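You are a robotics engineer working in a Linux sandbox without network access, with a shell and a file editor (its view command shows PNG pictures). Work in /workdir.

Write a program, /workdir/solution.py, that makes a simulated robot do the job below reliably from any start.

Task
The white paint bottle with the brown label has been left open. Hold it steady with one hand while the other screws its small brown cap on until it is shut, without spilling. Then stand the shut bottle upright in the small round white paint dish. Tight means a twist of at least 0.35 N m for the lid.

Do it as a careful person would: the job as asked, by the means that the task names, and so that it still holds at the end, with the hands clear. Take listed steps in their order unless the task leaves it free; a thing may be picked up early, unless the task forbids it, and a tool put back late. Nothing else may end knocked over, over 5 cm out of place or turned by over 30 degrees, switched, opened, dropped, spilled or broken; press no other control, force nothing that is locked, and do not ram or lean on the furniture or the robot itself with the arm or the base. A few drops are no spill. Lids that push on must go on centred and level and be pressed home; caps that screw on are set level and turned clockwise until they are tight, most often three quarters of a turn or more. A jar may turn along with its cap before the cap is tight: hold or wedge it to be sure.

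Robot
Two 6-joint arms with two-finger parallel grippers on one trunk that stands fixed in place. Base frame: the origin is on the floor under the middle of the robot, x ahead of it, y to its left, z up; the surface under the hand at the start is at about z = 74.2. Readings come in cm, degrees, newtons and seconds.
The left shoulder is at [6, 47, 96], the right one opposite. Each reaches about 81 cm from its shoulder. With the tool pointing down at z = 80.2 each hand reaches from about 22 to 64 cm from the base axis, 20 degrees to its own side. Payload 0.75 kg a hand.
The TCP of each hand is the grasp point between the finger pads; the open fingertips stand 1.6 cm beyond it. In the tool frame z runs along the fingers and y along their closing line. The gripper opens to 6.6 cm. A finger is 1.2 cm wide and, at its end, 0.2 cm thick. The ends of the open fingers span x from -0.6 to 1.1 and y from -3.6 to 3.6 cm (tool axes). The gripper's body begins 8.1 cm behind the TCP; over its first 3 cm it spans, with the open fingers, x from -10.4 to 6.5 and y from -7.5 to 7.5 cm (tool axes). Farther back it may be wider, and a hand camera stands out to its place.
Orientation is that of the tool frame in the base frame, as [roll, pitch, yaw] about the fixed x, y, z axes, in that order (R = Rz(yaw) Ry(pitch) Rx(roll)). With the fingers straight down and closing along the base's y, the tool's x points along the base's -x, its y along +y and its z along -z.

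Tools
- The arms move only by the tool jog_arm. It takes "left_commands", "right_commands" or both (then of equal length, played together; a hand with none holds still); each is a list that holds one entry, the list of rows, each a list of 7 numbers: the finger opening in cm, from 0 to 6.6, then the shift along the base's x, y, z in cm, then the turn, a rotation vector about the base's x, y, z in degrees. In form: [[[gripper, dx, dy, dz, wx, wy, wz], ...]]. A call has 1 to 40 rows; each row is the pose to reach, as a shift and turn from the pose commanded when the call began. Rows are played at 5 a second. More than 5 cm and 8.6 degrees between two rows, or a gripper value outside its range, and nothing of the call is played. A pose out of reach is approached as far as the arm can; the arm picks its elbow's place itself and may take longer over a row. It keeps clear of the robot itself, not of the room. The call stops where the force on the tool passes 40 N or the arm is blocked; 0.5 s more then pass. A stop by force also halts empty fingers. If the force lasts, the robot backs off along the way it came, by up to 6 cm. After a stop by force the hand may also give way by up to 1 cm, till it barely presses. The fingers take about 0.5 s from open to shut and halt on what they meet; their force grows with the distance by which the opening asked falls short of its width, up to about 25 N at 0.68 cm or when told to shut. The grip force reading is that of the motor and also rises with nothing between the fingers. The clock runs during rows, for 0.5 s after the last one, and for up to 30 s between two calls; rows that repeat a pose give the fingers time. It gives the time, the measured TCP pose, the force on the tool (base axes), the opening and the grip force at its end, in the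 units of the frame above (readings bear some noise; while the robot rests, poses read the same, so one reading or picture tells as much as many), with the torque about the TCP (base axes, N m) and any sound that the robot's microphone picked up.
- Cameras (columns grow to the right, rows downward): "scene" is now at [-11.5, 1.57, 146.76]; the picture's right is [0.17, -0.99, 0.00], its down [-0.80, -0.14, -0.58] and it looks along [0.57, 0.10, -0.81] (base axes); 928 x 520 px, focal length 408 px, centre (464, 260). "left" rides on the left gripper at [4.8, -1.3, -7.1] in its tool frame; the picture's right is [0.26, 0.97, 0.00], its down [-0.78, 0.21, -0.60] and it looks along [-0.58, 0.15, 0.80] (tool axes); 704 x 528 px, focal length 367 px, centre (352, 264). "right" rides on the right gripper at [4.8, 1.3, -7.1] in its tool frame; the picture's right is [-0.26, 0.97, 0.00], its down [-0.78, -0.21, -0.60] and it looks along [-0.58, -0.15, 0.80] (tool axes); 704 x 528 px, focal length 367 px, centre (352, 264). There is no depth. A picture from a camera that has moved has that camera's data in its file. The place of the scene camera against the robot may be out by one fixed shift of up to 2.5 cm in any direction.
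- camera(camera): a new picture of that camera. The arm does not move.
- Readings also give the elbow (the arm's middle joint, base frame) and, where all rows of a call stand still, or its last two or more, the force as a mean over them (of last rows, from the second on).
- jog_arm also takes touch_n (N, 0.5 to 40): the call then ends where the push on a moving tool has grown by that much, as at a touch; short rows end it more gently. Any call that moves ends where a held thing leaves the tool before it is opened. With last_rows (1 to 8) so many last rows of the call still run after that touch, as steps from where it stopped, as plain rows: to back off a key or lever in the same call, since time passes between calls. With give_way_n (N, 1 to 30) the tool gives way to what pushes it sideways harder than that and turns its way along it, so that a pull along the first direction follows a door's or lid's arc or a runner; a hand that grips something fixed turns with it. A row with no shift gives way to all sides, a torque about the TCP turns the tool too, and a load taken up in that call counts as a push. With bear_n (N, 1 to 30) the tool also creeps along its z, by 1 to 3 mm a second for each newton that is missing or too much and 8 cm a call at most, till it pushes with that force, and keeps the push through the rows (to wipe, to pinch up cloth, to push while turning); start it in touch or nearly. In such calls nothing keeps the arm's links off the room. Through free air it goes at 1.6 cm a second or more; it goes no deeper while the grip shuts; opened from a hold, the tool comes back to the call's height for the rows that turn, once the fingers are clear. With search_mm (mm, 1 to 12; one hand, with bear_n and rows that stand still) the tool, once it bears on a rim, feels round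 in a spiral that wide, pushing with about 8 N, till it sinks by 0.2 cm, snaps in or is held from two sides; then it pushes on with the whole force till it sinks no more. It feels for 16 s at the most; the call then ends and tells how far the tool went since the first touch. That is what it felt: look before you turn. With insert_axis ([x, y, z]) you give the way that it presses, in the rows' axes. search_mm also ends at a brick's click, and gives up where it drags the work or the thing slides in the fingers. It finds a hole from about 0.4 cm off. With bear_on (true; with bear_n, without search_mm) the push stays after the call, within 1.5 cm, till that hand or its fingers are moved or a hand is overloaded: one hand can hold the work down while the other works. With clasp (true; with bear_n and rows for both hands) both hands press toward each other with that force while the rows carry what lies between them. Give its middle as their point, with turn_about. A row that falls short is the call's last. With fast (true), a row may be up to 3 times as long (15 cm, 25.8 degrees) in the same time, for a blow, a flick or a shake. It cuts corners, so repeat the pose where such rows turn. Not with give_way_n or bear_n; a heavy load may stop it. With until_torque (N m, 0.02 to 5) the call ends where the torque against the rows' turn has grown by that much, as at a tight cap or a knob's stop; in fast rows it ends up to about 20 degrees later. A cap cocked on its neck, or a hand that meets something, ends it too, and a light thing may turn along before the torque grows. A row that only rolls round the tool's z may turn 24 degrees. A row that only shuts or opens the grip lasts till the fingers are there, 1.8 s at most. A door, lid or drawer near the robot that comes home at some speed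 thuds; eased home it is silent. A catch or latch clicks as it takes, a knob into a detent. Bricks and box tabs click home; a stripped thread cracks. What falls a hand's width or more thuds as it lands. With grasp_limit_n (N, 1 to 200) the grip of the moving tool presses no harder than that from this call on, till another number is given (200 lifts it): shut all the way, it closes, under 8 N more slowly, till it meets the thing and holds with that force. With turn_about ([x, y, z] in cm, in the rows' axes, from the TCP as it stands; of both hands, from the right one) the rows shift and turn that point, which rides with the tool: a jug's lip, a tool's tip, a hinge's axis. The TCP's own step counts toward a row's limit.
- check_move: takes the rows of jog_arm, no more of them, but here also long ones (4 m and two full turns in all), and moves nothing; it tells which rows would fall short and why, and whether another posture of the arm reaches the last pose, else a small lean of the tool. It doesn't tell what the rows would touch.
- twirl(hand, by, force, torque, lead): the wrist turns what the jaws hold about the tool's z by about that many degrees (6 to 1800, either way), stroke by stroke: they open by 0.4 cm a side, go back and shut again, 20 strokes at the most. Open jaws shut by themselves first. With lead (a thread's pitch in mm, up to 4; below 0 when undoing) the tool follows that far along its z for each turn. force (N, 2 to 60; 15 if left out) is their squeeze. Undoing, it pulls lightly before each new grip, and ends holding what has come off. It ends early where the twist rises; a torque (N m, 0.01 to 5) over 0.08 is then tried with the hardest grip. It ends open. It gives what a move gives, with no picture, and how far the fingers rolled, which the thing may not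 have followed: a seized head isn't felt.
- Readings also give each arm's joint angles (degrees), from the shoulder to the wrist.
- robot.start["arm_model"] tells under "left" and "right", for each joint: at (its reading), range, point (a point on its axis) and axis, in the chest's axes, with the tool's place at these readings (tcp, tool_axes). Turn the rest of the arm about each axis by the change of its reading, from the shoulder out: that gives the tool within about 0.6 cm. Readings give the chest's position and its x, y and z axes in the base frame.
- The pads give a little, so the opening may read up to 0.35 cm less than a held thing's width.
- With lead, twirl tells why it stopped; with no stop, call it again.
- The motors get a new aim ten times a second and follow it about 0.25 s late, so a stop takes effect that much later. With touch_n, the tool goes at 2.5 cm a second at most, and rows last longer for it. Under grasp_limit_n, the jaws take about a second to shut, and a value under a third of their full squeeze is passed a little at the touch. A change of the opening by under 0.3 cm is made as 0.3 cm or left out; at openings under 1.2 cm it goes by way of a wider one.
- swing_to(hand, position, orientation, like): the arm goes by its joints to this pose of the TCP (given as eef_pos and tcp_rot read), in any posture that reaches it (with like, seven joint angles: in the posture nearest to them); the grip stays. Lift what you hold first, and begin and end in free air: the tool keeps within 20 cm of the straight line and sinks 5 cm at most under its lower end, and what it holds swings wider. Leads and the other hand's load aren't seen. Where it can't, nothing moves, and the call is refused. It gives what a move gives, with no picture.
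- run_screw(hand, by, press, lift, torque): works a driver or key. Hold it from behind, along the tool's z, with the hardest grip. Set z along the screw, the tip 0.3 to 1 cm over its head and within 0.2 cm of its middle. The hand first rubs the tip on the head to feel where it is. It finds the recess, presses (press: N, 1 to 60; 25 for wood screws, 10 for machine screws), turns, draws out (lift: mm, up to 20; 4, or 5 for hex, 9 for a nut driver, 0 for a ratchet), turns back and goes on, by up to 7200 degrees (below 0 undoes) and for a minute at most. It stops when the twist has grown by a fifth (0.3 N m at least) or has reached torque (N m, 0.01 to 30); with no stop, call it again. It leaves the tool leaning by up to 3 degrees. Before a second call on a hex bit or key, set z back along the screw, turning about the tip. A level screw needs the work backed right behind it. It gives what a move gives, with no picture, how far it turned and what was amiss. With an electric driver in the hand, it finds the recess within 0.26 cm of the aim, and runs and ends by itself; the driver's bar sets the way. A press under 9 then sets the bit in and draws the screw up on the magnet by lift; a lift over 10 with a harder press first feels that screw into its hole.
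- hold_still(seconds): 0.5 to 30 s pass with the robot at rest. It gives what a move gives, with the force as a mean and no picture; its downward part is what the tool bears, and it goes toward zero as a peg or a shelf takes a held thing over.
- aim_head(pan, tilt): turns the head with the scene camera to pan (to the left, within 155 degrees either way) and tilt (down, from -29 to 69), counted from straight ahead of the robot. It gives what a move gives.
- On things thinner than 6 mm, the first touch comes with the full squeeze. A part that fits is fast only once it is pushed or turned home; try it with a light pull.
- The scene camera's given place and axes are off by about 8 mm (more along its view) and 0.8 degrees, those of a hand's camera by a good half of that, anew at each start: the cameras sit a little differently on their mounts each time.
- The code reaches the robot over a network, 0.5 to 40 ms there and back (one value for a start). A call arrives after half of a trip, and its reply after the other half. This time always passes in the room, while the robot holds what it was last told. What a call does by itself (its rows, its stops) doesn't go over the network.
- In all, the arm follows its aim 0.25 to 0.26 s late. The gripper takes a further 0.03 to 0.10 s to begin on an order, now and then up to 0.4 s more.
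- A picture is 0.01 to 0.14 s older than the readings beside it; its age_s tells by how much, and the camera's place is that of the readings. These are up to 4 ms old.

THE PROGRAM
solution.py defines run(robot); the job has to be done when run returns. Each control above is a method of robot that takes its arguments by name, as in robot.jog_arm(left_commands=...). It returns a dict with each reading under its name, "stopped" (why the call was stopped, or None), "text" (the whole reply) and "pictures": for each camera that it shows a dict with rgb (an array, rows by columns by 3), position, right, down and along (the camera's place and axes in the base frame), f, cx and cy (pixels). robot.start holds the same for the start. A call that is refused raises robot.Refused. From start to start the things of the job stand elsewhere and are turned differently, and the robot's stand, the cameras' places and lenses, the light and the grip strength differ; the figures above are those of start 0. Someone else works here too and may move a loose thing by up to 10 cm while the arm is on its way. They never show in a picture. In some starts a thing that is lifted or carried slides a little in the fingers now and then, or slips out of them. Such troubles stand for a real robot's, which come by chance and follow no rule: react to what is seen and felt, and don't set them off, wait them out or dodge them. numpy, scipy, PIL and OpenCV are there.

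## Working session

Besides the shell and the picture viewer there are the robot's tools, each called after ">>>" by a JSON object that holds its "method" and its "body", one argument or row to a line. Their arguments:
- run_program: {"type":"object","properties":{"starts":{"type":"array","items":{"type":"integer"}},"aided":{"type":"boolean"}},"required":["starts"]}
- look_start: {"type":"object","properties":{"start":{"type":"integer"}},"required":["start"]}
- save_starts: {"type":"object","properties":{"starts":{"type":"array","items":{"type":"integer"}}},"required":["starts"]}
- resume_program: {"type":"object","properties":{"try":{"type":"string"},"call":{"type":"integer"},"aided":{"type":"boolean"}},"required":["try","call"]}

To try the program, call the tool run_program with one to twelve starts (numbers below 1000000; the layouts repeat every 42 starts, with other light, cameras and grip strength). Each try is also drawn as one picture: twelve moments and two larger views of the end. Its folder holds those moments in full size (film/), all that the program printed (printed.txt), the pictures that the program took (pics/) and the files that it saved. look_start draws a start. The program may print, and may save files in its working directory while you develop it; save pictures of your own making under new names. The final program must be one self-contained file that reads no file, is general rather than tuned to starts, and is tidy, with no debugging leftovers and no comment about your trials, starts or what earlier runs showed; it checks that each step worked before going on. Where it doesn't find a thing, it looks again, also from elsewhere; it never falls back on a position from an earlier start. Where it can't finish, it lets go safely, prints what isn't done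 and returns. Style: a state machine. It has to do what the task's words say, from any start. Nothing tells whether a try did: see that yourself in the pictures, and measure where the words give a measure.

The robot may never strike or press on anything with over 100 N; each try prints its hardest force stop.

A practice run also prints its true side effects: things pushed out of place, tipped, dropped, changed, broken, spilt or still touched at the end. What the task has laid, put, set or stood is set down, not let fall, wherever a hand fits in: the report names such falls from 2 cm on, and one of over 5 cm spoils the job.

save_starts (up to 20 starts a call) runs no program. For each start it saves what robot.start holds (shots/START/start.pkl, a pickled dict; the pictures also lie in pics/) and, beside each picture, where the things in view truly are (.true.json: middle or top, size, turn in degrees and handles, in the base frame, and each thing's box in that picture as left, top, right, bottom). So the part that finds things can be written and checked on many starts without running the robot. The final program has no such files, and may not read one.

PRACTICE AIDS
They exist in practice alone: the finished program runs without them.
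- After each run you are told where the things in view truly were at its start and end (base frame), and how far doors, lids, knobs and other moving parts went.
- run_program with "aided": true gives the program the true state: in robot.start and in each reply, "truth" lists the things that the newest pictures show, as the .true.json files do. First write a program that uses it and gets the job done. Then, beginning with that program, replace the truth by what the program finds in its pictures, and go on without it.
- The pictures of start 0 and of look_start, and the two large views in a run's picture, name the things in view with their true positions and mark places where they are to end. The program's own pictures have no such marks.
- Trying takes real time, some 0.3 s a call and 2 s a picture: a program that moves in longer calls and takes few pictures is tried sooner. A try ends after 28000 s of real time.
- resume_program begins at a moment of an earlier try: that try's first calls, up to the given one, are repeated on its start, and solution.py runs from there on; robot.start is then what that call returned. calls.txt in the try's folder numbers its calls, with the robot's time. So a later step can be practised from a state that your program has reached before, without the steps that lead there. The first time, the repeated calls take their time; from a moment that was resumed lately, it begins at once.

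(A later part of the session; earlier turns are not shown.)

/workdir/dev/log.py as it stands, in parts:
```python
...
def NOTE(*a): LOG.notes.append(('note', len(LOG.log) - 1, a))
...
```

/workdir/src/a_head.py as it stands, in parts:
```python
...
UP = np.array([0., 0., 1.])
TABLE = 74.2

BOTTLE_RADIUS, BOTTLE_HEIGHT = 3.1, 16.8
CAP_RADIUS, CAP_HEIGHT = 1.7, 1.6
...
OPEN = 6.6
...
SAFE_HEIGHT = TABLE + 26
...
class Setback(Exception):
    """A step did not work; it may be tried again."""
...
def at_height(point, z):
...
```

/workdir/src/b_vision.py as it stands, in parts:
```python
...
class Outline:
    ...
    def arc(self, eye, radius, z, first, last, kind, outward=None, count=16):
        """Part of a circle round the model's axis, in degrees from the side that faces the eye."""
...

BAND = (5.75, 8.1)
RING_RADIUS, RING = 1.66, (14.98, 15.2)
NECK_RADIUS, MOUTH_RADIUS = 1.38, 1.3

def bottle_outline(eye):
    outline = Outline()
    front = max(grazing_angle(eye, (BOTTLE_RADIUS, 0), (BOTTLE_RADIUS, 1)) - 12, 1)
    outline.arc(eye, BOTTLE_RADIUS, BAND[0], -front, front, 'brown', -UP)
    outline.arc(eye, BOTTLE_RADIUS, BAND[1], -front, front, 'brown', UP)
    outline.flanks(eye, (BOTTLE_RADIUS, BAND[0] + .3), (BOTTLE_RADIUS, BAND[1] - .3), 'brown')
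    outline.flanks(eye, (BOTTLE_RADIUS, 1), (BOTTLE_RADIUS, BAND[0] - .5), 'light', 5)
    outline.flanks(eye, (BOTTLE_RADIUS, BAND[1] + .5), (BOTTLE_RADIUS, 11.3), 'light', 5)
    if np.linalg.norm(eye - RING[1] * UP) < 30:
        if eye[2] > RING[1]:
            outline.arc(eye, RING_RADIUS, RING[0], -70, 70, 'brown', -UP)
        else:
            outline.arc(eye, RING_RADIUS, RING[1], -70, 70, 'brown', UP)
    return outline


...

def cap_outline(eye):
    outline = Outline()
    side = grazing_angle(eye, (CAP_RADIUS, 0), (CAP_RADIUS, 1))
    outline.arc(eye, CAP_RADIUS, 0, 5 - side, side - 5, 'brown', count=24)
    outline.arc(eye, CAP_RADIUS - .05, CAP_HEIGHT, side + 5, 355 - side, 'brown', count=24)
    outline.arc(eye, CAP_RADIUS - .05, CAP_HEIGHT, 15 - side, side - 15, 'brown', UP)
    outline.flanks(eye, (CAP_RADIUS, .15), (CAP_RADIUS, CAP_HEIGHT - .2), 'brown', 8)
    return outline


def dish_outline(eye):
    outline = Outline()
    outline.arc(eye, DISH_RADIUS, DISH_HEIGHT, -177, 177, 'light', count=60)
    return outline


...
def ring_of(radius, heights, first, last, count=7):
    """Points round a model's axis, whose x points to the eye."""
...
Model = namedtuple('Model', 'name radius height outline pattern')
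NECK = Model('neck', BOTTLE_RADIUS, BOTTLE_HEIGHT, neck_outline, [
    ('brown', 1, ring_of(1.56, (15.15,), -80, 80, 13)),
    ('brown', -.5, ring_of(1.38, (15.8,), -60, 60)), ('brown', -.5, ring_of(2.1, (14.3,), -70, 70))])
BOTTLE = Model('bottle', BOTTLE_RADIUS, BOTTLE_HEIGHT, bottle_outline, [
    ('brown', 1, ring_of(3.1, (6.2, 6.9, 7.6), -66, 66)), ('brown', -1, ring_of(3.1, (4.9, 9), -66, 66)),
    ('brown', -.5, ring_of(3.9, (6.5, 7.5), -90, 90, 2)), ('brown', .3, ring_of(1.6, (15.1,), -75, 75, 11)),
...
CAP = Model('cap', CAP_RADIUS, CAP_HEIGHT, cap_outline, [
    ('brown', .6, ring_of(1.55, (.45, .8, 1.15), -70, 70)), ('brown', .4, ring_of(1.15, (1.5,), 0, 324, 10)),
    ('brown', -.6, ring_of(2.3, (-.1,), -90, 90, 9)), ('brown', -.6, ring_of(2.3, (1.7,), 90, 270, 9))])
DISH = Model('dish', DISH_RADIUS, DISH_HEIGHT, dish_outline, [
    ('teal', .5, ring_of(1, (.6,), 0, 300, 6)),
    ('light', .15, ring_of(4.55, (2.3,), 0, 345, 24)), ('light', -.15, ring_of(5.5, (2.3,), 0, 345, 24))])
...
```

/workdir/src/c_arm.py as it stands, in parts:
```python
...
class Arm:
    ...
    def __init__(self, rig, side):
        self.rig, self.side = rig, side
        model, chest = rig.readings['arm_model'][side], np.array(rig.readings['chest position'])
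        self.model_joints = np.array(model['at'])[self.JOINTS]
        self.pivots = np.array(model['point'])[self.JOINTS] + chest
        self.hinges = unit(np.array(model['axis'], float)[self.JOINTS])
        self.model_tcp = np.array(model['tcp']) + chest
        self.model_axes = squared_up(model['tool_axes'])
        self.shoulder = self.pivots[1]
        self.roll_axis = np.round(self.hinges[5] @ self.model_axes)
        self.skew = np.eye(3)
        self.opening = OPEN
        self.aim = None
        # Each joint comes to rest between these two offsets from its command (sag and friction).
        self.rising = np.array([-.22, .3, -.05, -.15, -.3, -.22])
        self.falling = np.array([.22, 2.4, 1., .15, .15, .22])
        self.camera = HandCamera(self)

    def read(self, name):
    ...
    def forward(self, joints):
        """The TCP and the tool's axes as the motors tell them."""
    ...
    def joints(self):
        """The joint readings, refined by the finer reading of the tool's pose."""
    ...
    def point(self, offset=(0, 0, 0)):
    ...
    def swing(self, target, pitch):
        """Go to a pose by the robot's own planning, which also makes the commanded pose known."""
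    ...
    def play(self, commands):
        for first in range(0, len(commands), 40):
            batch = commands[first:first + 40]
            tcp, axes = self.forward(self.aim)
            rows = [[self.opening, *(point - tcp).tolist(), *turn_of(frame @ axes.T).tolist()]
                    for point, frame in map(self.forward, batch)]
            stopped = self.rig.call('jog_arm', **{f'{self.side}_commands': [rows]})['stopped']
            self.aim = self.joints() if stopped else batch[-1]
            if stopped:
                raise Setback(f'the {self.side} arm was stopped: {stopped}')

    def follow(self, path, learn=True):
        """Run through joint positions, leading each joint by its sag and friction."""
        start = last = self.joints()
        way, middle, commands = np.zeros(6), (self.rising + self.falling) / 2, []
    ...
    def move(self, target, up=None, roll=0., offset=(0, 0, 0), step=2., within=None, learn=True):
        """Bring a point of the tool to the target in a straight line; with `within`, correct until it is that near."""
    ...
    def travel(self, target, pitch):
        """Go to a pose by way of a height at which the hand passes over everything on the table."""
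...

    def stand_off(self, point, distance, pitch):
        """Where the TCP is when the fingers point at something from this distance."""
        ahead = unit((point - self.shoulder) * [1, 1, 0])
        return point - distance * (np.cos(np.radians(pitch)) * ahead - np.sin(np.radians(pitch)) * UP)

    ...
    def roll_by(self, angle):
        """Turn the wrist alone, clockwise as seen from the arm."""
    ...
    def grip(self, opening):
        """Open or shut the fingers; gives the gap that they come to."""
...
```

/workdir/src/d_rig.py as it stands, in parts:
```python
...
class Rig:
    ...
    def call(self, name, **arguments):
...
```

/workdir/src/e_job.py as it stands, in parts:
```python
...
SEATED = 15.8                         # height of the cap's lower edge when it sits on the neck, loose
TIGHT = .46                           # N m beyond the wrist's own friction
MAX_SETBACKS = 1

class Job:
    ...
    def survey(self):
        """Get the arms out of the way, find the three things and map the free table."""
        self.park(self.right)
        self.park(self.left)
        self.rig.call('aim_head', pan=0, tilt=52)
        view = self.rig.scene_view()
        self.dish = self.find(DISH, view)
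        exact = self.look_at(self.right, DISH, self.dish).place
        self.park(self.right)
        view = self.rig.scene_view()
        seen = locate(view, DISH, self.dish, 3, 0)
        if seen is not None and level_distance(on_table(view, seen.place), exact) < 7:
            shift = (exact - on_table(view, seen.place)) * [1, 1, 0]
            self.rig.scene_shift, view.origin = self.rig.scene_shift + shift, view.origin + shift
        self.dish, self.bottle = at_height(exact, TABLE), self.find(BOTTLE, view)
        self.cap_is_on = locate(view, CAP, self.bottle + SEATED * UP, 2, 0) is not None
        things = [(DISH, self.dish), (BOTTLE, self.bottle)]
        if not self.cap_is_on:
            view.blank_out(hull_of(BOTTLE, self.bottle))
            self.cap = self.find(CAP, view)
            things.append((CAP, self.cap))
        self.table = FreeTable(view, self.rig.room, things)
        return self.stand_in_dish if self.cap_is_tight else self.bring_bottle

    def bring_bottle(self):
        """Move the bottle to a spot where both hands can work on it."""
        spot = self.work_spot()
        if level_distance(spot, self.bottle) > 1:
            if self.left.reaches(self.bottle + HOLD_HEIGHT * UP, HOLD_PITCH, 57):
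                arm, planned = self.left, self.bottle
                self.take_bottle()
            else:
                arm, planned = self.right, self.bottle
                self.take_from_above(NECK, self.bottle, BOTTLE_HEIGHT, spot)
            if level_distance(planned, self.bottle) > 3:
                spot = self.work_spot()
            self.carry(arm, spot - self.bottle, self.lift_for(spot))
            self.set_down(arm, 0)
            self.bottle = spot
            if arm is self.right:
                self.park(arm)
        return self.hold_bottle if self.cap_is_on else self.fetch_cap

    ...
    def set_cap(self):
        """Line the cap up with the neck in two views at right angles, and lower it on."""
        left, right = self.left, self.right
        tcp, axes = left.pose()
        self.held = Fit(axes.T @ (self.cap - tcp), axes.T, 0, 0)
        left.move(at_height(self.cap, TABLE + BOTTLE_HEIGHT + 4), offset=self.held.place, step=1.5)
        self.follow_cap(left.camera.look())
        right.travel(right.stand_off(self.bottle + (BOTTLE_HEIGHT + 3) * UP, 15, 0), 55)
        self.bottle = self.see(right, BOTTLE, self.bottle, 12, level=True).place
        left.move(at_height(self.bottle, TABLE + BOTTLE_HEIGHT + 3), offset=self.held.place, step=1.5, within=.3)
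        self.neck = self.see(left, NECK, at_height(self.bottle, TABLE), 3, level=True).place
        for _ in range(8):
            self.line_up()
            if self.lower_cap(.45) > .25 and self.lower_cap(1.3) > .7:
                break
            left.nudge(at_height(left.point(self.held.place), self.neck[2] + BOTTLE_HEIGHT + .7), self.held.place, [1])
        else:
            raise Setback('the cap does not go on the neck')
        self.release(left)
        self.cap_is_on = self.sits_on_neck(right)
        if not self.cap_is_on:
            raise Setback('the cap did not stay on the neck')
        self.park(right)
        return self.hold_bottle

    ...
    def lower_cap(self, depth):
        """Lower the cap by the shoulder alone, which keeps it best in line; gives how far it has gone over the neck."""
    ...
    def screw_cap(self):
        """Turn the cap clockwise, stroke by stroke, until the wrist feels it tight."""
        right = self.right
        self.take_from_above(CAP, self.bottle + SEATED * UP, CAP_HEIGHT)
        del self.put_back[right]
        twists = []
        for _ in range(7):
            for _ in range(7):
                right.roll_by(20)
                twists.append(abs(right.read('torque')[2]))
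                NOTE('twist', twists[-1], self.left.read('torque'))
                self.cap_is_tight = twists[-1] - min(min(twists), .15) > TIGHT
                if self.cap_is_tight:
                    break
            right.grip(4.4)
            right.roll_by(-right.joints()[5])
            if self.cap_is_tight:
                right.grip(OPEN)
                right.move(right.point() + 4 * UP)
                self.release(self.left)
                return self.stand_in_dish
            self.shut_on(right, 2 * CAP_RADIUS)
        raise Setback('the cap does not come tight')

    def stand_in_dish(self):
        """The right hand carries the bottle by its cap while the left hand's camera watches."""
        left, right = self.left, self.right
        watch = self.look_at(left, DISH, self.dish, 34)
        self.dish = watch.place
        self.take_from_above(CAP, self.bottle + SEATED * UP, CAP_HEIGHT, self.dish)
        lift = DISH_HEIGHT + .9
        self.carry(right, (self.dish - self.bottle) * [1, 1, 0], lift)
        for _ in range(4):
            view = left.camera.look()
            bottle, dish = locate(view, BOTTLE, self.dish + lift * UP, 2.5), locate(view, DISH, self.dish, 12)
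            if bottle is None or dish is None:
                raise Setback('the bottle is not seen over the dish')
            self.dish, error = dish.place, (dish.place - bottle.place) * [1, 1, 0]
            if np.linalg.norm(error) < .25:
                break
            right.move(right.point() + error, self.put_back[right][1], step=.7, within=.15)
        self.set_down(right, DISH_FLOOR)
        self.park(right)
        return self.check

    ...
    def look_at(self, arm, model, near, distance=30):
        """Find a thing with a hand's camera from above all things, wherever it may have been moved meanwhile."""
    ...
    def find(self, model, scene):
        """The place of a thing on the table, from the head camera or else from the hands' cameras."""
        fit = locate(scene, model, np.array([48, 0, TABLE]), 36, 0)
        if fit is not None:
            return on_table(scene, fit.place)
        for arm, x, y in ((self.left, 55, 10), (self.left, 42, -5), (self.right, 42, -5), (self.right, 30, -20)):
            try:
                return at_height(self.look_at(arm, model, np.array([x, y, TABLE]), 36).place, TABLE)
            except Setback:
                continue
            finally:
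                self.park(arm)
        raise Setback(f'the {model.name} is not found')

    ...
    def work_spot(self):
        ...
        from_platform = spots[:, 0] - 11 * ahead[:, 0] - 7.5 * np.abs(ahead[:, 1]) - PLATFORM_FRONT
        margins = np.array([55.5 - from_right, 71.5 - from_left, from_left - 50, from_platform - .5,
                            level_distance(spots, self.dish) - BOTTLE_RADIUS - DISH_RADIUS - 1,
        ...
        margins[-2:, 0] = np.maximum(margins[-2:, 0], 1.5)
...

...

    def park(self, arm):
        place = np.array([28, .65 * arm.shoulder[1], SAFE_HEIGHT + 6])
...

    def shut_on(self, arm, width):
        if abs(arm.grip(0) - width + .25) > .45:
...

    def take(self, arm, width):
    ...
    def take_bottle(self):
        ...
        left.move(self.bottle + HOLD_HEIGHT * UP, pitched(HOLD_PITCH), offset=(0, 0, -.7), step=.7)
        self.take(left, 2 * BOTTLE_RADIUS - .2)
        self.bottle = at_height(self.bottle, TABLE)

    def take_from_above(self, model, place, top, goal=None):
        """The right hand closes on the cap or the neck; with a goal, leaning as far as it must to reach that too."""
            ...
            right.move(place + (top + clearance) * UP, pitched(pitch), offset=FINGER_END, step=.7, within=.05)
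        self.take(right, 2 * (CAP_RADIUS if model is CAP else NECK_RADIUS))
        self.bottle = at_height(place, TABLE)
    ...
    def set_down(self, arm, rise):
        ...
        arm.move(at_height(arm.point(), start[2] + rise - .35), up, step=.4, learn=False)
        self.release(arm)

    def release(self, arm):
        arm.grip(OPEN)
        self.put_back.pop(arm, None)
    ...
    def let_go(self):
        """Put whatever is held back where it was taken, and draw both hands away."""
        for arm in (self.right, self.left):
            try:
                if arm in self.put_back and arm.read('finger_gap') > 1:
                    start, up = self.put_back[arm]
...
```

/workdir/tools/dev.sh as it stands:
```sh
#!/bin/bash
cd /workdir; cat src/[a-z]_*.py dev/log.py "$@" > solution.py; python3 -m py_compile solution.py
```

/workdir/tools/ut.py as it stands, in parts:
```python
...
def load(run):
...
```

View /workdir/view/a.png

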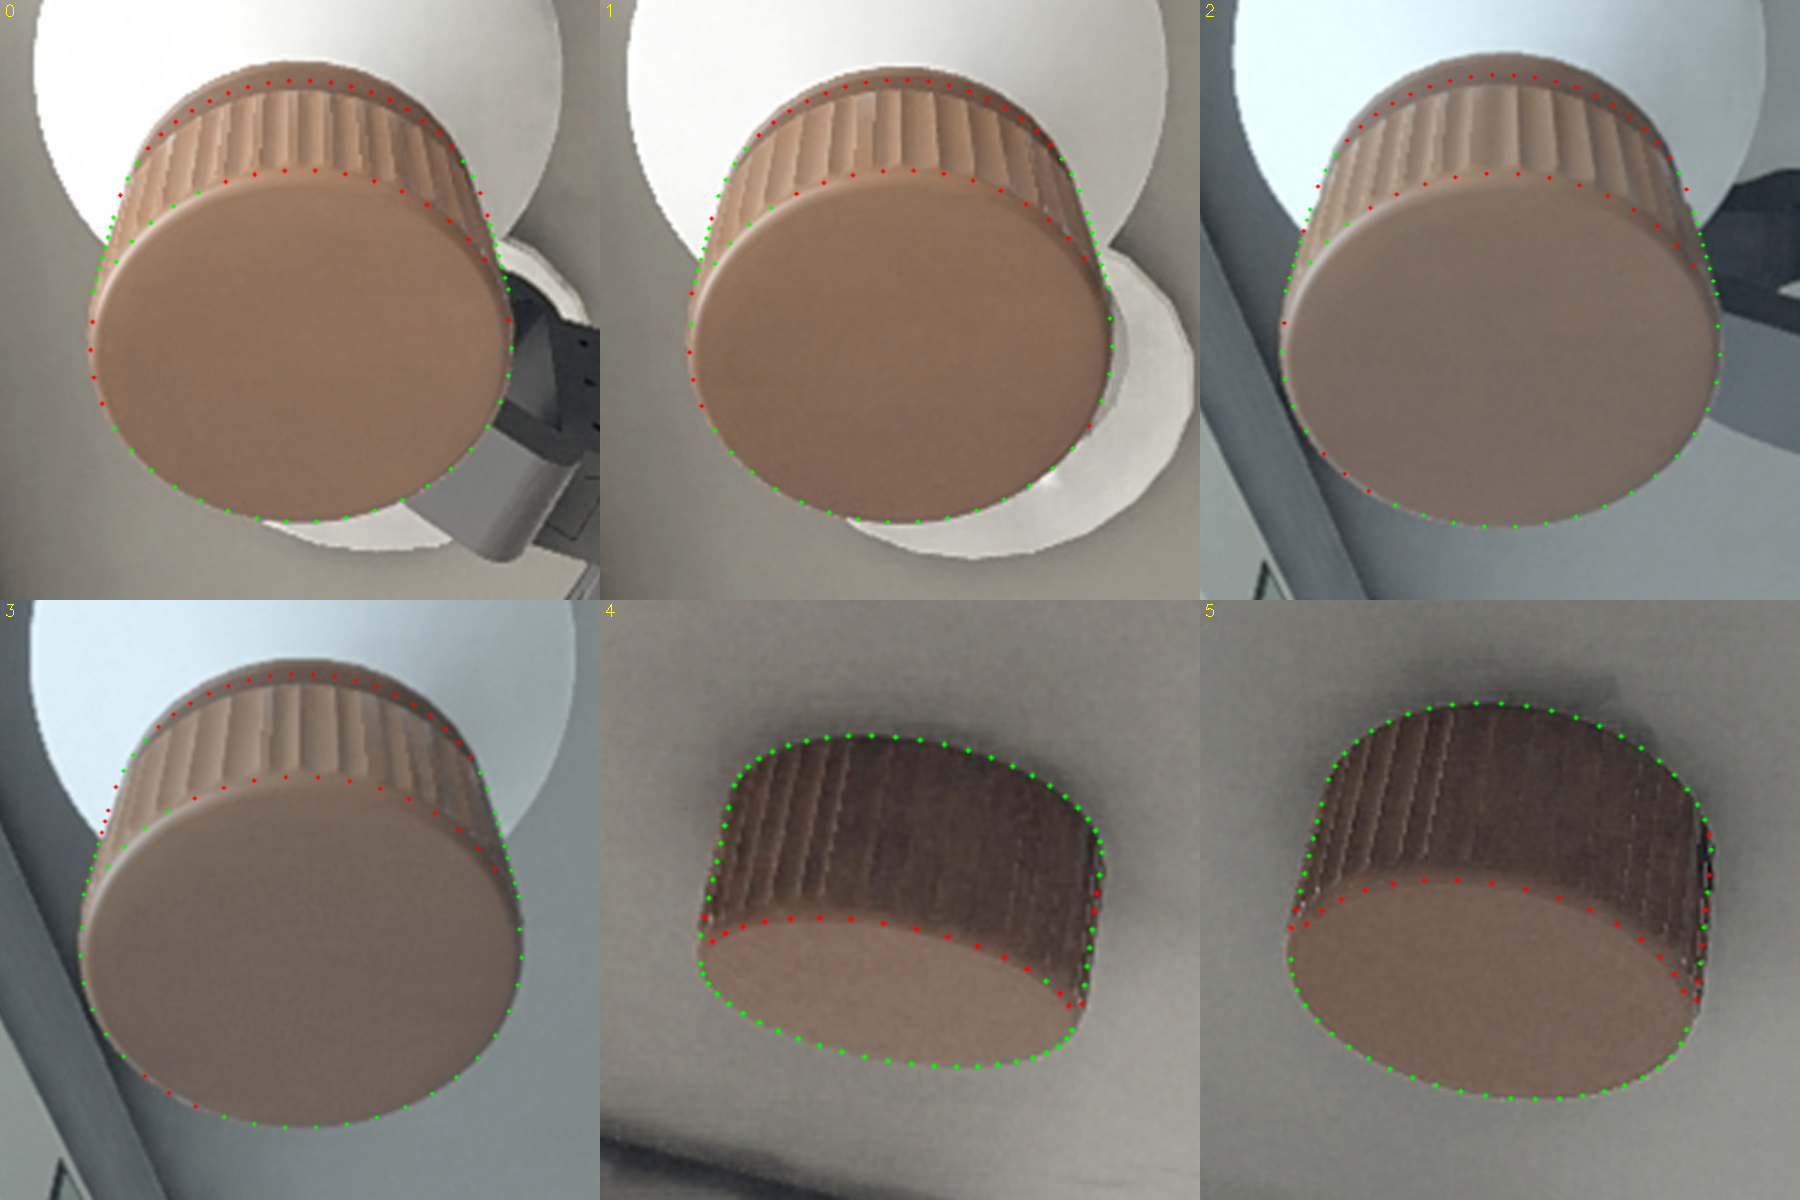

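```bash
cd /workdir/tools && python3 - <<'EOF'
from vt import *
L=load('019_start29')
for i in (5,8): print(i,L[i][2]['text'].split('right_elbow')[1][:700].replace('\n',' | '),'\n',[k for k in L[i][2]],L[i][2]['stopped'])
# friction bands from the logs
rows=[]
for run in ('018_start1','019_start0','019_start10','019_start7'):
    N=pickle.load(open(f'/workdir/runs/{run}/notes.pkl','rb'))
    for side in ('left','right'):
        R=[[[],[]] for _ in range(6)]
        for n in N:
            if n[0]=='follow' and n[2]==side and n[8] and len(n[4])>3:
                q0,path,q1,lo,hi=n[3:8]; d=path[-1]-path[-4]
                for j in range(6):
                    if abs(d[j])>.3: R[j][int(d[j]<0)].append(q1[j]-path[-1][j]+(lo[j] if d[j]>0 else hi[j]))
        print(run,side,' | '.join(' '.join('%.2f±%.2f'%(np.median(x),np.std(x)) if x else '-' for x in r) for r in R))
EOF
```

```text
5 : [-9.4, -70.82, 107.62] | right hand out of reach, approached as far as the arm can: row 9 (row 9: the arm would meet the robot's body; short by 0.6 cm and 1.0 degrees) | right joints allow a turn about the tool's z of: [220.0, -190.0] | chest position: [-0.01, -0.01, 96.01] | chest axes: [[1.0, 0.0, 0.0], [0.0, 1.0, 0.0], [0.0, 0.0, 1.0]] | head pan, tilt: [0.0, 52.0] 
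 ['stopped', 'text', 'clock', 'left_eef_pos', 'left_tcp_rot', 'left_force', 'left_torque', 'left_finger_gap', 'left_grip_force', 'left_joint angles', 'left_elbow', 'right_eef_pos', 'right_tcp_rot', 'right_force', 'right_torque', 'right_finger_gap', 'right_grip_force', 'right_joint angles', 'right_elbow', 'right hand out of reach, approached as far as the arm can', "right joints allow a turn about the tool's z of", 'chest position', 'chest axes', 'head pan, tilt', 'truth', 'pictures'] None
8 : [-15.59, -65.5, 107.31] | right hand out of reach, approached as far as the arm can: row 1 (row 1: the arm can't take that pose from this posture; short by 0.8 cm and 1.0 degrees) | right joints allow a turn about the tool's z of: [240.0, -230.0] | chest position: [-0.01, -0.01, 96.01] | chest axes: [[1.0, 0.0, 0.0], [0.0, 1.0, 0.0], [0.0, 0.0, 1.0]] | head pan, tilt: [0.0, 52.0] 
 ['stopped', 'text', 'clock', 'left_eef_pos', 'left_tcp_rot', 'left_force', 'left_torque', 'left_finger_gap', 'left_grip_force', 'left_joint angles', 'left_elbow', 'right_eef_pos', 'right_tcp_rot', 'right_force', 'right_torque', 'right_finger_gap', 'right_grip_force', 'right_joint angles', 'right_elbow', 'right hand out of reach, approached as far as the arm can', "right joints allow a turn about the tool's z of", 'chest position', 'chest axes', 'head pan, tilt', 'truth', 'pictures'] None
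018_start1 left -0.13±0.04 0.02±0.00 | 0.31±0.14 2.56±0.69 | 0.21±0.17 0.80±0.11 | - - | -0.05±0.19 0.42±0.15 | -0.33±0.09 -
018_start1 right -0.25±0.11 0.13±0.09 | 0.05±0.15 1.70±0.73 | 0.13±0.17 0.86±0.33 | - 0.15±0.00 | -0.24±0.24 0.16±0.22 | -0.28±0.25 -0.19±0.00
019_start0 left -0.18±0.09 0.00±0.09 | 0.39±0.19 2.56±0.21 | -0.06±0.05 0.48±0.20 | - - | -0.07±0.17 0.62±0.23 | -0.46±0.00 -0.05±0.00
019_start0 right 0.07±0.34 0.44±0.00 | -0.01±0.19 0.84±0.44 | -0.06±0.08 1.00±0.07 | - - | -0.15±0.13 0.43±0.09 | 0.20±0.00 -
019_start10 left -0.11±0.00 0.15±0.10 | 0.35±0.23 2.82±0.76 | -0.16±0.13 0.81±0.18 | - - | 0.04±0.24 0.42±0.22 | -0.29±0.00 -
019_start10 right -0.26±0.15 0.24±0.08 | 0.16±0.31 1.23±0.66 | -0.08±0.11 0.74±0.17 | - 0.01±0.06 | -0.18±0.12 0.23±0.12 | -0.24±0.41 0.19±0.03
019_start7 left -0.10±0.00 - | 0.25±0.08 2.53±0.00 | 0.05±0.00 0.83±0.03 | - - | - 0.44±0.12 | - -
019_start7 right -1.38±0.00 0.30±0.00 | -0.03±0.00 0.64±0.00 | -0.21±0.00 0.73±0.00 | - - | 0.01±0.00 - | - -
```

```bash
cd /workdir && python3 - <<'EOF'
def sub(path, pairs):
    s=open(path).read()
    for a,b in pairs:
        assert a in s, a
        s=s.replace(a,b)
    open(path,'w').write(s)
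sub('src/a_head.py',[("BOTTLE_RADIUS, BOTTLE_HEIGHT = 3.1, 16.8","BOTTLE_RADIUS, BOTTLE_HEIGHT = 3.17, 16.8")])
sub('src/b_vision.py',[
("BAND = (5.75, 8.1)\nRING_RADIUS, RING = 1.66, (14.98, 15.2)\nNECK_RADIUS, MOUTH_RADIUS = 1.38, 1.3","BAND = (5.55, 8.06)\nRING_RADIUS, RING = 1.68, (15.05, 15.23)\nNECK_RADIUS, MOUTH_RADIUS = 1.4, 1.265"),
("(BOTTLE_RADIUS, BAND[0] - .5), 'light', 5)","(BOTTLE_RADIUS, 4), 'light', 5)"),
("(BOTTLE_RADIUS, BAND[1] + .5), (BOTTLE_RADIUS, 11.3)","(BOTTLE_RADIUS, 9), (BOTTLE_RADIUS, 11.3)"),
("outline.arc(eye, RING_RADIUS, RING[1], -70, 70, 'brown', UP)","outline.arc(eye, RING_RADIUS, RING[1], -70, 70, 'dark', UP)"),
("def cap_outline(eye):","def cap_outline(eye, foot=0.):"),
("outline.arc(eye, CAP_RADIUS, 0, 5 - side","outline.arc(eye, CAP_RADIUS, foot, 5 - side"),
("def dish_outline(eye):",'''def mounted_cap_outline(eye):
    """From above, the brown of a cap on the bottle runs on into the brown ring under it."""
    return cap_outline(eye, -.4)


def dish_outline(eye):'''),
("DISH = Model('dish'","MOUNTED_CAP = CAP._replace(outline=mounted_cap_outline)\nDISH = Model('dish'"),
("('brown', 1, ring_of(3.1, (6.2, 6.9, 7.6), -66, 66)), ('brown', -1, ring_of(3.1, (4.9, 9), -66, 66)),","('brown', 1, ring_of(3.15, (6.1, 6.8, 7.5), -66, 66)), ('brown', -1, ring_of(3.15, (4.7, 8.9), -66, 66)),"),
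])
sub('src/c_arm.py',[
("np.array([-.22, .3, -.05, -.15, -.3, -.22])","np.array([-.17, .25, 0, -.15, -.1, -.25])"),
("np.array([.22, 2.4, 1., .15, .15, .22])","np.array([.13, 2.2, .8, .15, .35, .2])"),
("""            if stopped:
                raise Setback(f'the {self.side} arm was stopped: {stopped}')
""","""            if stopped:
                raise Setback(f'the {self.side} arm was stopped: {stopped}')
            if np.linalg.norm(self.read('eef_pos') - self.forward(self.aim)[0]) > 6:
                self.aim = self.joints() - (self.rising + self.falling) / 2
                raise Setback(f'the {self.side} arm fell short of its aim')
"""),
("        self.opening = OPEN\n","        self.home = np.array([28, .65 * self.shoulder[1], SAFE_HEIGHT + 6])\n        self.opening = OPEN\n"),
("    def stand_off(","""    def park(self):
        if np.linalg.norm(self.point() - self.home) > 3:
            self.travel(self.home, 75)

    def stand_off("""),
])
s=open('src/e_job.py').read()
i=s.index("    def park(self, arm):"); j=s.index("    def shut_on")
s=s[:i]+s[j:]
i=s.index("        twists = []"); j=s.index("    def stand_in_dish")
s=s[:i]+'''        for _ in range(6):
            self.cap_is_tight = self.stroke()
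            right.grip(4.4)
            right.roll_by(-right.joints()[5])
            if self.cap_is_tight:
                right.grip(OPEN)
                right.move(right.point() + 4 * UP)
                self.release(self.left)
                return self.stand_in_dish
            self.shut_on(right, 2 * CAP_RADIUS)
        raise Setback('the cap does not come tight')

    def stroke(self):
        """One stroke of the wrist, in small steps once the cap resists; gives whether it has come tight."""
        twists, turned = [0.], 0
        while turned < (140 if twists[-1] < .2 else 190):
            step = 20 if twists[-1] < .2 else 6
            self.right.roll_by(step)
            turned += step
            twists.append(abs(self.right.read('torque')[2]))
            NOTE('twist', turned, twists[-1], self.left.read('torque'))
            if twists[-1] > TIGHT + .27 or min(twists[-5:]) > TIGHT + .12:
                return True
        return False

'''+s[j:]
open('src/e_job.py','w').write(s)
sub('src/e_job.py',[
("TIGHT = .46                           # N m beyond the wrist's own friction","TIGHT = .35                           # N m; the wrist's reading adds its own friction to this"),
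("""        self.park(self.right)
        self.park(self.left)
        self.rig.call('aim_head'""","""        for arm in (self.right, self.left):
            arm.swing(arm.home, 75)
        self.rig.call('aim_head'"""),
("""        exact = self.look_at(self.right, DISH, self.dish).place
        self.park(self.right)
""","""        exact = self.look_at(self.left, DISH, self.dish).place
        self.left.park()
"""),
("self.park(arm)","arm.park()"),("self.park(right)","right.park()"),("self.park(self.left)","self.left.park()"),
("(self.left, 42, -5), (self.right, 42, -5), (self.right, 30, -20))","(self.left, 42, -5), (self.left, 32, -17), (self.right, 50, 0))"),
("left.move(at_height(self.bottle, TABLE + BOTTLE_HEIGHT + 3), offset","left.move(left.stand_off(at_height(self.bottle, TABLE + BOTTLE_HEIGHT + 2.5), 1.5, 0), offset"),
("self.lower_cap(1.3) > .7","self.lower_cap(1.05) > .6"),
("self.take_from_above(CAP,","self.take_from_above(MOUNTED_CAP,"),
("2 * (CAP_RADIUS if model is CAP else NECK_RADIUS)","2 * (NECK_RADIUS if model is NECK else CAP_RADIUS)"),
("self.take(left, 2 * BOTTLE_RADIUS - .2)","self.take(left, 2 * BOTTLE_RADIUS - .3)"),
("margins = np.array([55.5 - from_right, 71.5","margins = np.array([55.5 - from_right, from_right - 36, 71.5"),
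("""                    self.release(arm)
            except Setback""","""                    self.release(arm)
                if arm.aim is not None:
                    arm.park()
            except Setback"""),
("MAX_SETBACKS = 1","MAX_SETBACKS = 2"),
])
EOF
tools/dev.sh; cd tools; python3 l1.py 019_start7:16:bottle 019_start10:91:bottle 018_start1:63:bottle 019_start0:16:bottle
```

```text
019_start7:16:bottle (array([57.18, -0.53, 73.63]), np.float64(0.6666666666666666), 34) near [56.49 -0.08 73.93] cands [array([58.34, -1.83, 73.93]), array([57.44, -0.63, 73.93]), array([55.94,  1.47, 73.93])]
019_start10:91:bottle (array([ 32.2, -15.9,  74.1]), np.float64(0.7183098591549296), 51) near [ 32.03 -15.51  74.12] cands [array([ 34.48, -18.01,  74.12]), array([ 30.58, -14.11,  73.72]), array([ 33.73, -13.51,  74.12])]
018_start1:63:bottle (array([43.97, -6.81, 74.25]), np.float64(0.660377358490566), 35) near [43.8  -6.61 74.35] cands [array([44.9 , -7.76, 74.75]), array([43.55, -6.26, 75.15]), array([42.65, -5.96, 74.35])]
019_start0:16:bottle (array([48.69,  8.62, 74.26]), np.float64(0.62), 31) near [48.35  8.56 74.37] cands [array([49.45,  6.06, 74.77]), array([49.15,  8.01, 74.77]), array([47.8 ,  6.06, 74.77])]
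```

>>> {"method": "run_program", "body": {
  "starts": [7,0,29,19,5,16],
  "aided": true
}}

```text
start 7: the program ran to its end; ended at 315 s after 171 calls; force stops 0; side effects: none; picture: runs/020_start7/film.png
truly, at the start (base frame, cm): sepia wash bottle middle [57.1, -0.5, 82.6], turned 149.0 degrees; paint dish middle [28.1, -14.4, 75.4], turned -162.0 degrees; flatbed scanner scan button middle [40.4, -26.3, 83.5], slid to -0.0 (shut 0.0, open 0.2); lid middle [54.4, 9.2, 75.0], turned -45.0 degrees; scanner lid middle [67.8, -28.2, 85.0], turned to -0.0 degrees (shut 0.0, open 80.0)
truly, at the end (base frame, cm): sepia wash bottle middle [28.0, -13.5, 83.0], turned 138.0 degrees; paint dish middle [28.1, -14.4, 75.4], turned -162.0 degrees; lid middle [28.0, -13.5, 91.0], turned 23.0 degrees; flatbed scanner scan button middle [40.4, -26.3, 83.5], slid to -0.0 (shut 0.0, open 0.2)
truly, parts that move: flatbed scanner scan button slides from 0 (shut) to 2 (open) mm: -0 at the start, -0 to -0 on the way, -0 at the end; scanner lid turns from 0 (shut) to 80 (open) degrees: -0 at the start, -0 to -0 on the way, -0 at the end
hold_bottle: the left camera does not see the bottle where it was

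start 0: the program ran to its end; ended at 302 s after 163 calls; force stops 0; side effects: none; picture: runs/020_start0/film.png
truly, at the start (base frame, cm): sepia wash bottle middle [48.2, 7.7, 82.6], turned -91.0 degrees; paint dish middle [27.5, -11.2, 75.4], turned -59.0 degrees; flatbed scanner scan button middle [44.0, -22.8, 83.5], slid to -0.0 (shut 0.0, open 0.2); lid middle [58.0, 12.7, 75.0], turned -45.0 degrees; scanner lid middle [71.3, -24.7, 85.0], turned to -0.0 degrees (shut 0.0, open 80.0)
truly, at the end (base frame, cm): sepia wash bottle middle [27.2, -10.5, 83.0], turned -98.0 degrees; paint dish middle [27.5, -11.2, 75.4], turned -59.0 degrees; lid middle [27.2, -10.5, 91.0], turned 35.0 degrees; flatbed scanner scan button middle [44.0, -22.8, 83.5], slid to -0.0 (shut 0.0, open 0.2)
truly, parts that move: flatbed scanner scan button slides from 0 (shut) to 2 (open) mm: -0 at the start, -0 to -0 on the way, -0 at the end; scanner lid turns from 0 (shut) to 80 (open) degrees: -0 at the start, -0 to -0 on the way, -0 at the end
stand_in_dish: the right arm was stopped: stopped in row 10 (right hand): the held thing left the tool; the commanded pose is now the measured one

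start 29: the program ran to its end; ended at 259 s after 151 calls; force stops 0; side effects: none; picture: runs/020_start29/film.png
truly, at the start (base frame, cm): sepia wash bottle middle [39.9, -25.0, 82.6], turned 20.0 degrees; paint dish middle [26.3, -19.1, 75.4], turned 110.0 degrees; flatbed scanner scan button middle [40.4, -33.4, 83.5], slid to -0.0 (shut 0.0, open 0.2); lid middle [54.4, 2.1, 75.0], turned -45.0 degrees; scanner lid middle [67.8, -35.3, 85.0], turned to -0.0 degrees (shut 0.0, open 80.0)
truly, at the end (base frame, cm): sepia wash bottle middle [25.7, -18.1, 83.0], turned 41.0 degrees; paint dish middle [26.1, -18.9, 75.4], turned 110.0 degrees; lid middle [25.7, -18.1, 91.0], turned 23.0 degrees; flatbed scanner scan button middle [40.4, -33.4, 83.5], slid to -0.0 (shut 0.0, open 0.2)
truly, parts that move: flatbed scanner scan button slides from 0 (shut) to 2 (open) mm: -0 at the start, -0 to -0 on the way, -0 at the end; scanner lid turns from 0 (shut) to 80 (open) degrees: -0 at the start, -0 to -0 on the way, -0 at the end

start 19: the program ran to its end; ended at 352 s after 184 calls; force stops 0; side effects: none; picture: runs/020_start19/film.png
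truly, at the start (base frame, cm): sepia wash bottle middle [64.4, 11.8, 82.6], turned -131.0 degrees; paint dish middle [46.8, -11.2, 75.4], turned -105.0 degrees; flatbed scanner scan button middle [44.0, -29.8, 83.5], slid to -0.0 (shut 0.0, open 0.2); lid middle [58.0, 5.7, 75.0], turned -45.0 degrees
truly, at the end (base frame, cm): sepia wash bottle middle [46.4, -10.8, 83.0], turned -162.0 degrees; paint dish middle [46.8, -11.2, 75.4], turned -106.0 degrees; flatbed scanner scan button middle [44.0, -29.8, 83.5], slid to -0.0 (shut 0.0, open 0.2); lid middle [46.4, -10.8, 91.0], turned 10.0 degrees
truly, parts that move: flatbed scanner scan button slides from 0 (shut) to 2 (open) mm: -0 at the start, -0 to -0 on the way, -0 at the end; printer paper drawer slides from 0 (shut) to 306 (open) mm: 0 at the start, 0 to 0 on the way, 0 at the end; scanner lid turns from 0 (shut) to 80 (open) degrees: -0 at the start, -0 to -0 on the way, -0 at the end
stand_in_dish: the right arm was stopped: stopped in row 10 (right hand): the held thing left the tool; the commanded pose is now the measured one

start 5: the program ran to its end; ended at 138 s after 63 calls; force stops 0; side effects: none; picture: runs/020_start5/film.png
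truly, at the start (base frame, cm): sepia wash bottle middle [52.7, 2.1, 82.6], turned 53.0 degrees; paint dish middle [24.5, -8.1, 75.4], turned -92.0 degrees; flatbed scanner scan button middle [26.3, -33.4, 83.5], slid to -0.0 (shut 0.0, open 0.2); lid middle [40.3, 2.1, 75.0], turned -45.0 degrees; scanner lid middle [53.7, -35.3, 85.0], turned to -0.0 degrees (shut 0.0, open 80.0)
truly, at the end (base frame, cm): sepia wash bottle middle [36.2, -10.0, 82.6], turned 36.0 degrees; paint dish middle [24.5, -8.1, 75.4], turned -92.0 degrees; flatbed scanner scan button middle [26.3, -33.4, 83.5], slid to -0.0 (shut 0.0, open 0.2); scanner lid middle [53.7, -35.3, 85.0], turned to -0.0 degrees (shut 0.0, open 80.0); lid middle [40.3, 2.1, 75.0], turned -45.0 degrees
truly, parts that move: flatbed scanner scan button slides from 0 (shut) to 2 (open) mm: -0 at the start, -0 to -0 on the way, -0 at the end; scanner lid turns from 0 (shut) to 80 (open) degrees: -0 at the start, -0 to -0 on the way, -0 at the end; printer paper drawer slides from 0 (shut) to 306 (open) mm: 0 at the start, 0 to 0 on the way, 0 at the end; printer power switch turns from -7 (shut) to 7 (open) degrees: 7 at the start, 7 to 7 on the way, 7 at the end; printer print button slides from 0 (shut) to 2 (open) mm: -0 at the start, -0 to -0 on the way, -0 at the end
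fetch_cap: the bottle stands too near the cap
fetch_cap: the bottle stands too near the cap
Not done: the cap is not screwed tight.
Not done: the bottle does not stand in the dish.

start 16: the program ran to its end; ended at 350 s after 181 calls; force stops 0; side effects: none; picture: runs/020_start16/film.png
truly, at the start (base frame, cm): sepia wash bottle middle [64.2, 13.7, 82.6], turned -178.0 degrees; paint dish middle [33.5, -5.1, 75.4], turned -79.0 degrees; flatbed scanner scan button middle [40.5, -26.3, 83.5], slid to -0.0 (shut 0.0, open 0.2); lid middle [54.4, 9.2, 75.0], turned -45.0 degrees
truly, at the end (base frame, cm): sepia wash bottle middle [33.1, -4.5, 83.0], turned 176.0 degrees; paint dish middle [33.5, -5.1, 75.4], turned -79.0 degrees; flatbed scanner scan button middle [40.5, -26.3, 83.5], slid to -0.0 (shut 0.0, open 0.2); lid middle [33.1, -4.5, 91.0], turned 37.0 degrees
truly, parts that move: flatbed scanner scan button slides from 0 (shut) to 2 (open) mm: -0 at the start, -0 to -0 on the way, -0 at the end; scanner lid turns from 0 (shut) to 80 (open) degrees: -0 at the start, -0 to -0 on the way, -0 at the end; printer paper drawer slides from 0 (shut) to 306 (open) mm: 0 at the start, 0 to 0 on the way, 0 at the end
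hold_bottle: the left camera does not see the bottle where it was
```

```bash
cd /workdir/tools && cat > s1.py <<'EOF'
# compact summary of runs
import pickle,glob,sys,numpy as np
np.set_printoptions(precision=2,suppress=True,linewidth=250)
for run in [r for a in sys.argv[1:] for r in sorted(glob.glob(f'/workdir/runs/{a}*'))]:
    N=pickle.load(open(run+'/notes.pkl','rb'))
    print('#',run.split('/')[-1],' '.join(f'{n[2][:7]}@{n[1]}' for n in N if n[0]=='state' and n[2]!='work_spot'))
    off=[n[2] for n in N if n[0]=='note' and n[2][0]=='offset']
    print('  seat',' '.join('%.0f/%.1f/%.0f'%(100*np.hypot(*o[2][:2]),o[2][2]-16.8,np.hypot(*o[4])) for o in off))
    print('  twist',' '.join('%d:%.2f'%(n[2][1],n[2][2]) for n in N if n[0]=='note' and n[2][0]=='twist' and (n[2][2]>.15 or n[2][1]==140)))
    print('  weak',' '.join(f'{n[2]}@{n[1]}:'+('NONE' if n[9] is None else '%.2f/%d'%n[9][2:]) for n in N if n[0]=='locate' and (n[9] is None and n[5][2]!=90 or n[9] is not None and n[9][2]<.55)))
    print('  merit',{n[2]:round(float(n[9]),2) for n in N if n[0]=='look'},'spots',[(n[2][:2].round(1).tolist(),float(n[4])) for n in N if n[0]=='spot'])
EOF
python3 s1.py 020; python3 n1.py 020_start29 125 999 locate | grep -v twist | cut -c1-130;  python3 n1.py 020_start7 150 999 locate | grep -v twist | cut -c1-130
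```

```text
# 020_start0 survey@0 bring_b@9 fetch_c@26 set_cap@36 hold_bo@67 screw_c@77 stand_i@109 let_go@122 survey@126 stand_i@135 check@161
  seat 46/2.1/1 3/0.7/0 6/0.4/0 10/-0.3/1 8/-1.0/1
  twist 140:0.05 120:0.48 126:0.65
  weak 
  merit {'left': 0.96, 'right': 0.98} spots [([39.0, -5.5], 1.0)]
# 020_start16 survey@0 bring_b@9 fetch_c@26 set_cap@36 hold_bo@68 let_go@74 survey@78 bring_b@87 hold_bo@107 screw_c@117 stand_i@155 check@179
  seat 234/2.1/0 12/0.8/1 5/0.4/1 4/-0.3/1 8/-0.8/0
  twist 140:0.09 140:0.58 146:0.70
  weak bottle@74:NONE bottle@170:0.53/34
  merit {'left': 0.97, 'right': 0.9} spots [([43.5, -9.0], 2.6), ([43.0, -9.5], 1.0)]
# 020_start19 survey@0 bring_b@9 fetch_c@27 set_cap@38 hold_bo@69 screw_c@79 stand_i@118 let_go@140 survey@144 stand_i@153 check@182
  seat 97/2.1/2 3/0.8/1 2/0.4/0 10/-0.6/1 9/-0.6/1
  twist 140:0.04 140:0.59 146:0.70
  weak dish@151:0.52/31 dish@155:0.48/29
  merit {'left': 0.96, 'right': 0.9} spots [([37.0, -4.0], 2.6)]
# 020_start29 survey@0 bring_b@9 fetch_c@25 set_cap@35 hold_bo@87 screw_c@97 stand_i@129 check@149
  seat 93/3.1/2 12/1.6/1 16/0.6/1 7/0.4/1 7/-0.7/0 22/-0.7/0
  twist 140:0.10 120:0.18 140:0.62 146:0.79
  weak 
  merit {'left': 0.96, 'right': 0.99} spots [([37.5, -14.5], 1.0)]
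# 020_start5 survey@0 bring_b@9 fetch_c@26 let_go@30 survey@31 bring_b@40 fetch_c@58 let_go@62
  seat 
  twist 
  weak 
  merit {'left': 0.94} spots [([36.0, -10.0], 1.0), ([35.5, -10.5], 1.0)]
# 020_start7 survey@0 bring_b@9 fetch_c@27 set_cap@37 hold_bo@82 let_go@88 survey@92 bring_b@101 hold_bo@101 screw_c@110 stand_i@145 check@169
  seat 28/2.9/1 8/0.8/0 6/0.3/1 5/0.4/1 4/-0.3/0 8/-0.8/1
  twist 100:0.16 140:0.07 80:0.16 120:0.35 126:0.48 132:0.61 138:0.73
  weak bottle@88:NONE cap@114:0.53/42 cap@116:0.46/37 dish@170:0.53/32
  merit {'left': 0.97, 'right': 0.95} spots [([43.0, -9.0], 1.0), ([43.7, -8.9], 1.0)]
== (129, 'stand_in_dish', 212.2)
132   locate dish [ 26.08 -18.62  74.33] tilt [-0.  0.] share 0.80 n 48 err [-0.22  0.48  0.08]
134   locate cap [ 36.98 -14.18  89.96] tilt [-0. -0.] share 0.74 n 59 err [ 0.08 -0.18  0.16]
138   locate cap [ 36.98 -14.19  89.97] tilt [-0. -0.] share 0.74 n 59 err [ 0.08 -0.19  0.17]
143   locate bottle [ 26.08 -18.98  77.02] tilt [-0. -0.] share 0.66 n 42 err [ 0.18 -0.68 -0.68]
143   locate dish [ 26.05 -18.59  74.42] tilt [-0.  0.] share 0.63 n 38 err [-0.25  0.51  0.17]
145   locate bottle [ 25.95 -18.61  77.33] tilt [-0. -0.] share 0.67 n 43 err [ 0.15 -0.61 -0.57]
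145   locate dish [ 26.05 -18.58  74.42] tilt [-0. -0.] share 0.63 n 38 err [-0.25  0.52  0.17]
== (149, 'check', 254.9)
150   locate bottle [ 25.85 -18.63  74.6 ] tilt [-3.42 -1.46] share 0.70 n 45 err [ 0.15 -0.53 -0.  ]
150   locate dish [ 25.79 -18.08  74.73] tilt [-0.  0.] share 0.58 n 35 err [-0.31  0.82  0.48]
151   locate cap [ 43.63 -10.01  90.06] tilt [0. 0.] share 0.65 n 52 err [ 0.53 -0.41  0.26]
154   locate cap [ 43.48 -10.23  90.09] tilt [0. 0.] share 0.62 n 50 err [ 0.38 -0.63  0.29]
161   locate bottle [ 27.96 -13.52  77.55] tilt [-0. -0.] share 0.61 n 39 err [ 0.36 -0.52 -0.45]
161   locate dish [ 28.26 -14.2   74.03] tilt [-0. -0.] share 0.60 n 36 err [ 0.16  0.2  -0.22]
163   locate bottle [ 28.26 -14.6   77.48] tilt [-0. -0.] share 0.64 n 41 err [ 0.46 -0.7  -0.72]
163   locate dish [ 28.28 -14.26  73.96] tilt [-0. -0.] share 0.57 n 34 err [ 0.18  0.14 -0.29]
165   locate bottle [ 28.31 -14.11  77.94] tilt [-0. -0.] share 0.66 n 42 err [ 0.41 -0.61 -0.56]
165   locate dish [ 28.32 -14.33  73.87] tilt [-0. -0.] share 0.58 n 35 err [ 0.22  0.07 -0.38]
== (169, 'check', 311.7)
170   locate bottle [ 28.22 -13.83  74.79] tilt [-3.09 -1.2 ] share 0.70 n 45 err [ 0.22 -0.33  0.19]
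170   locate dish [ 28.14 -13.94  74.26] tilt [-0. -0.] share 0.53 n 32 err [0.04 0.46 0.01]
```

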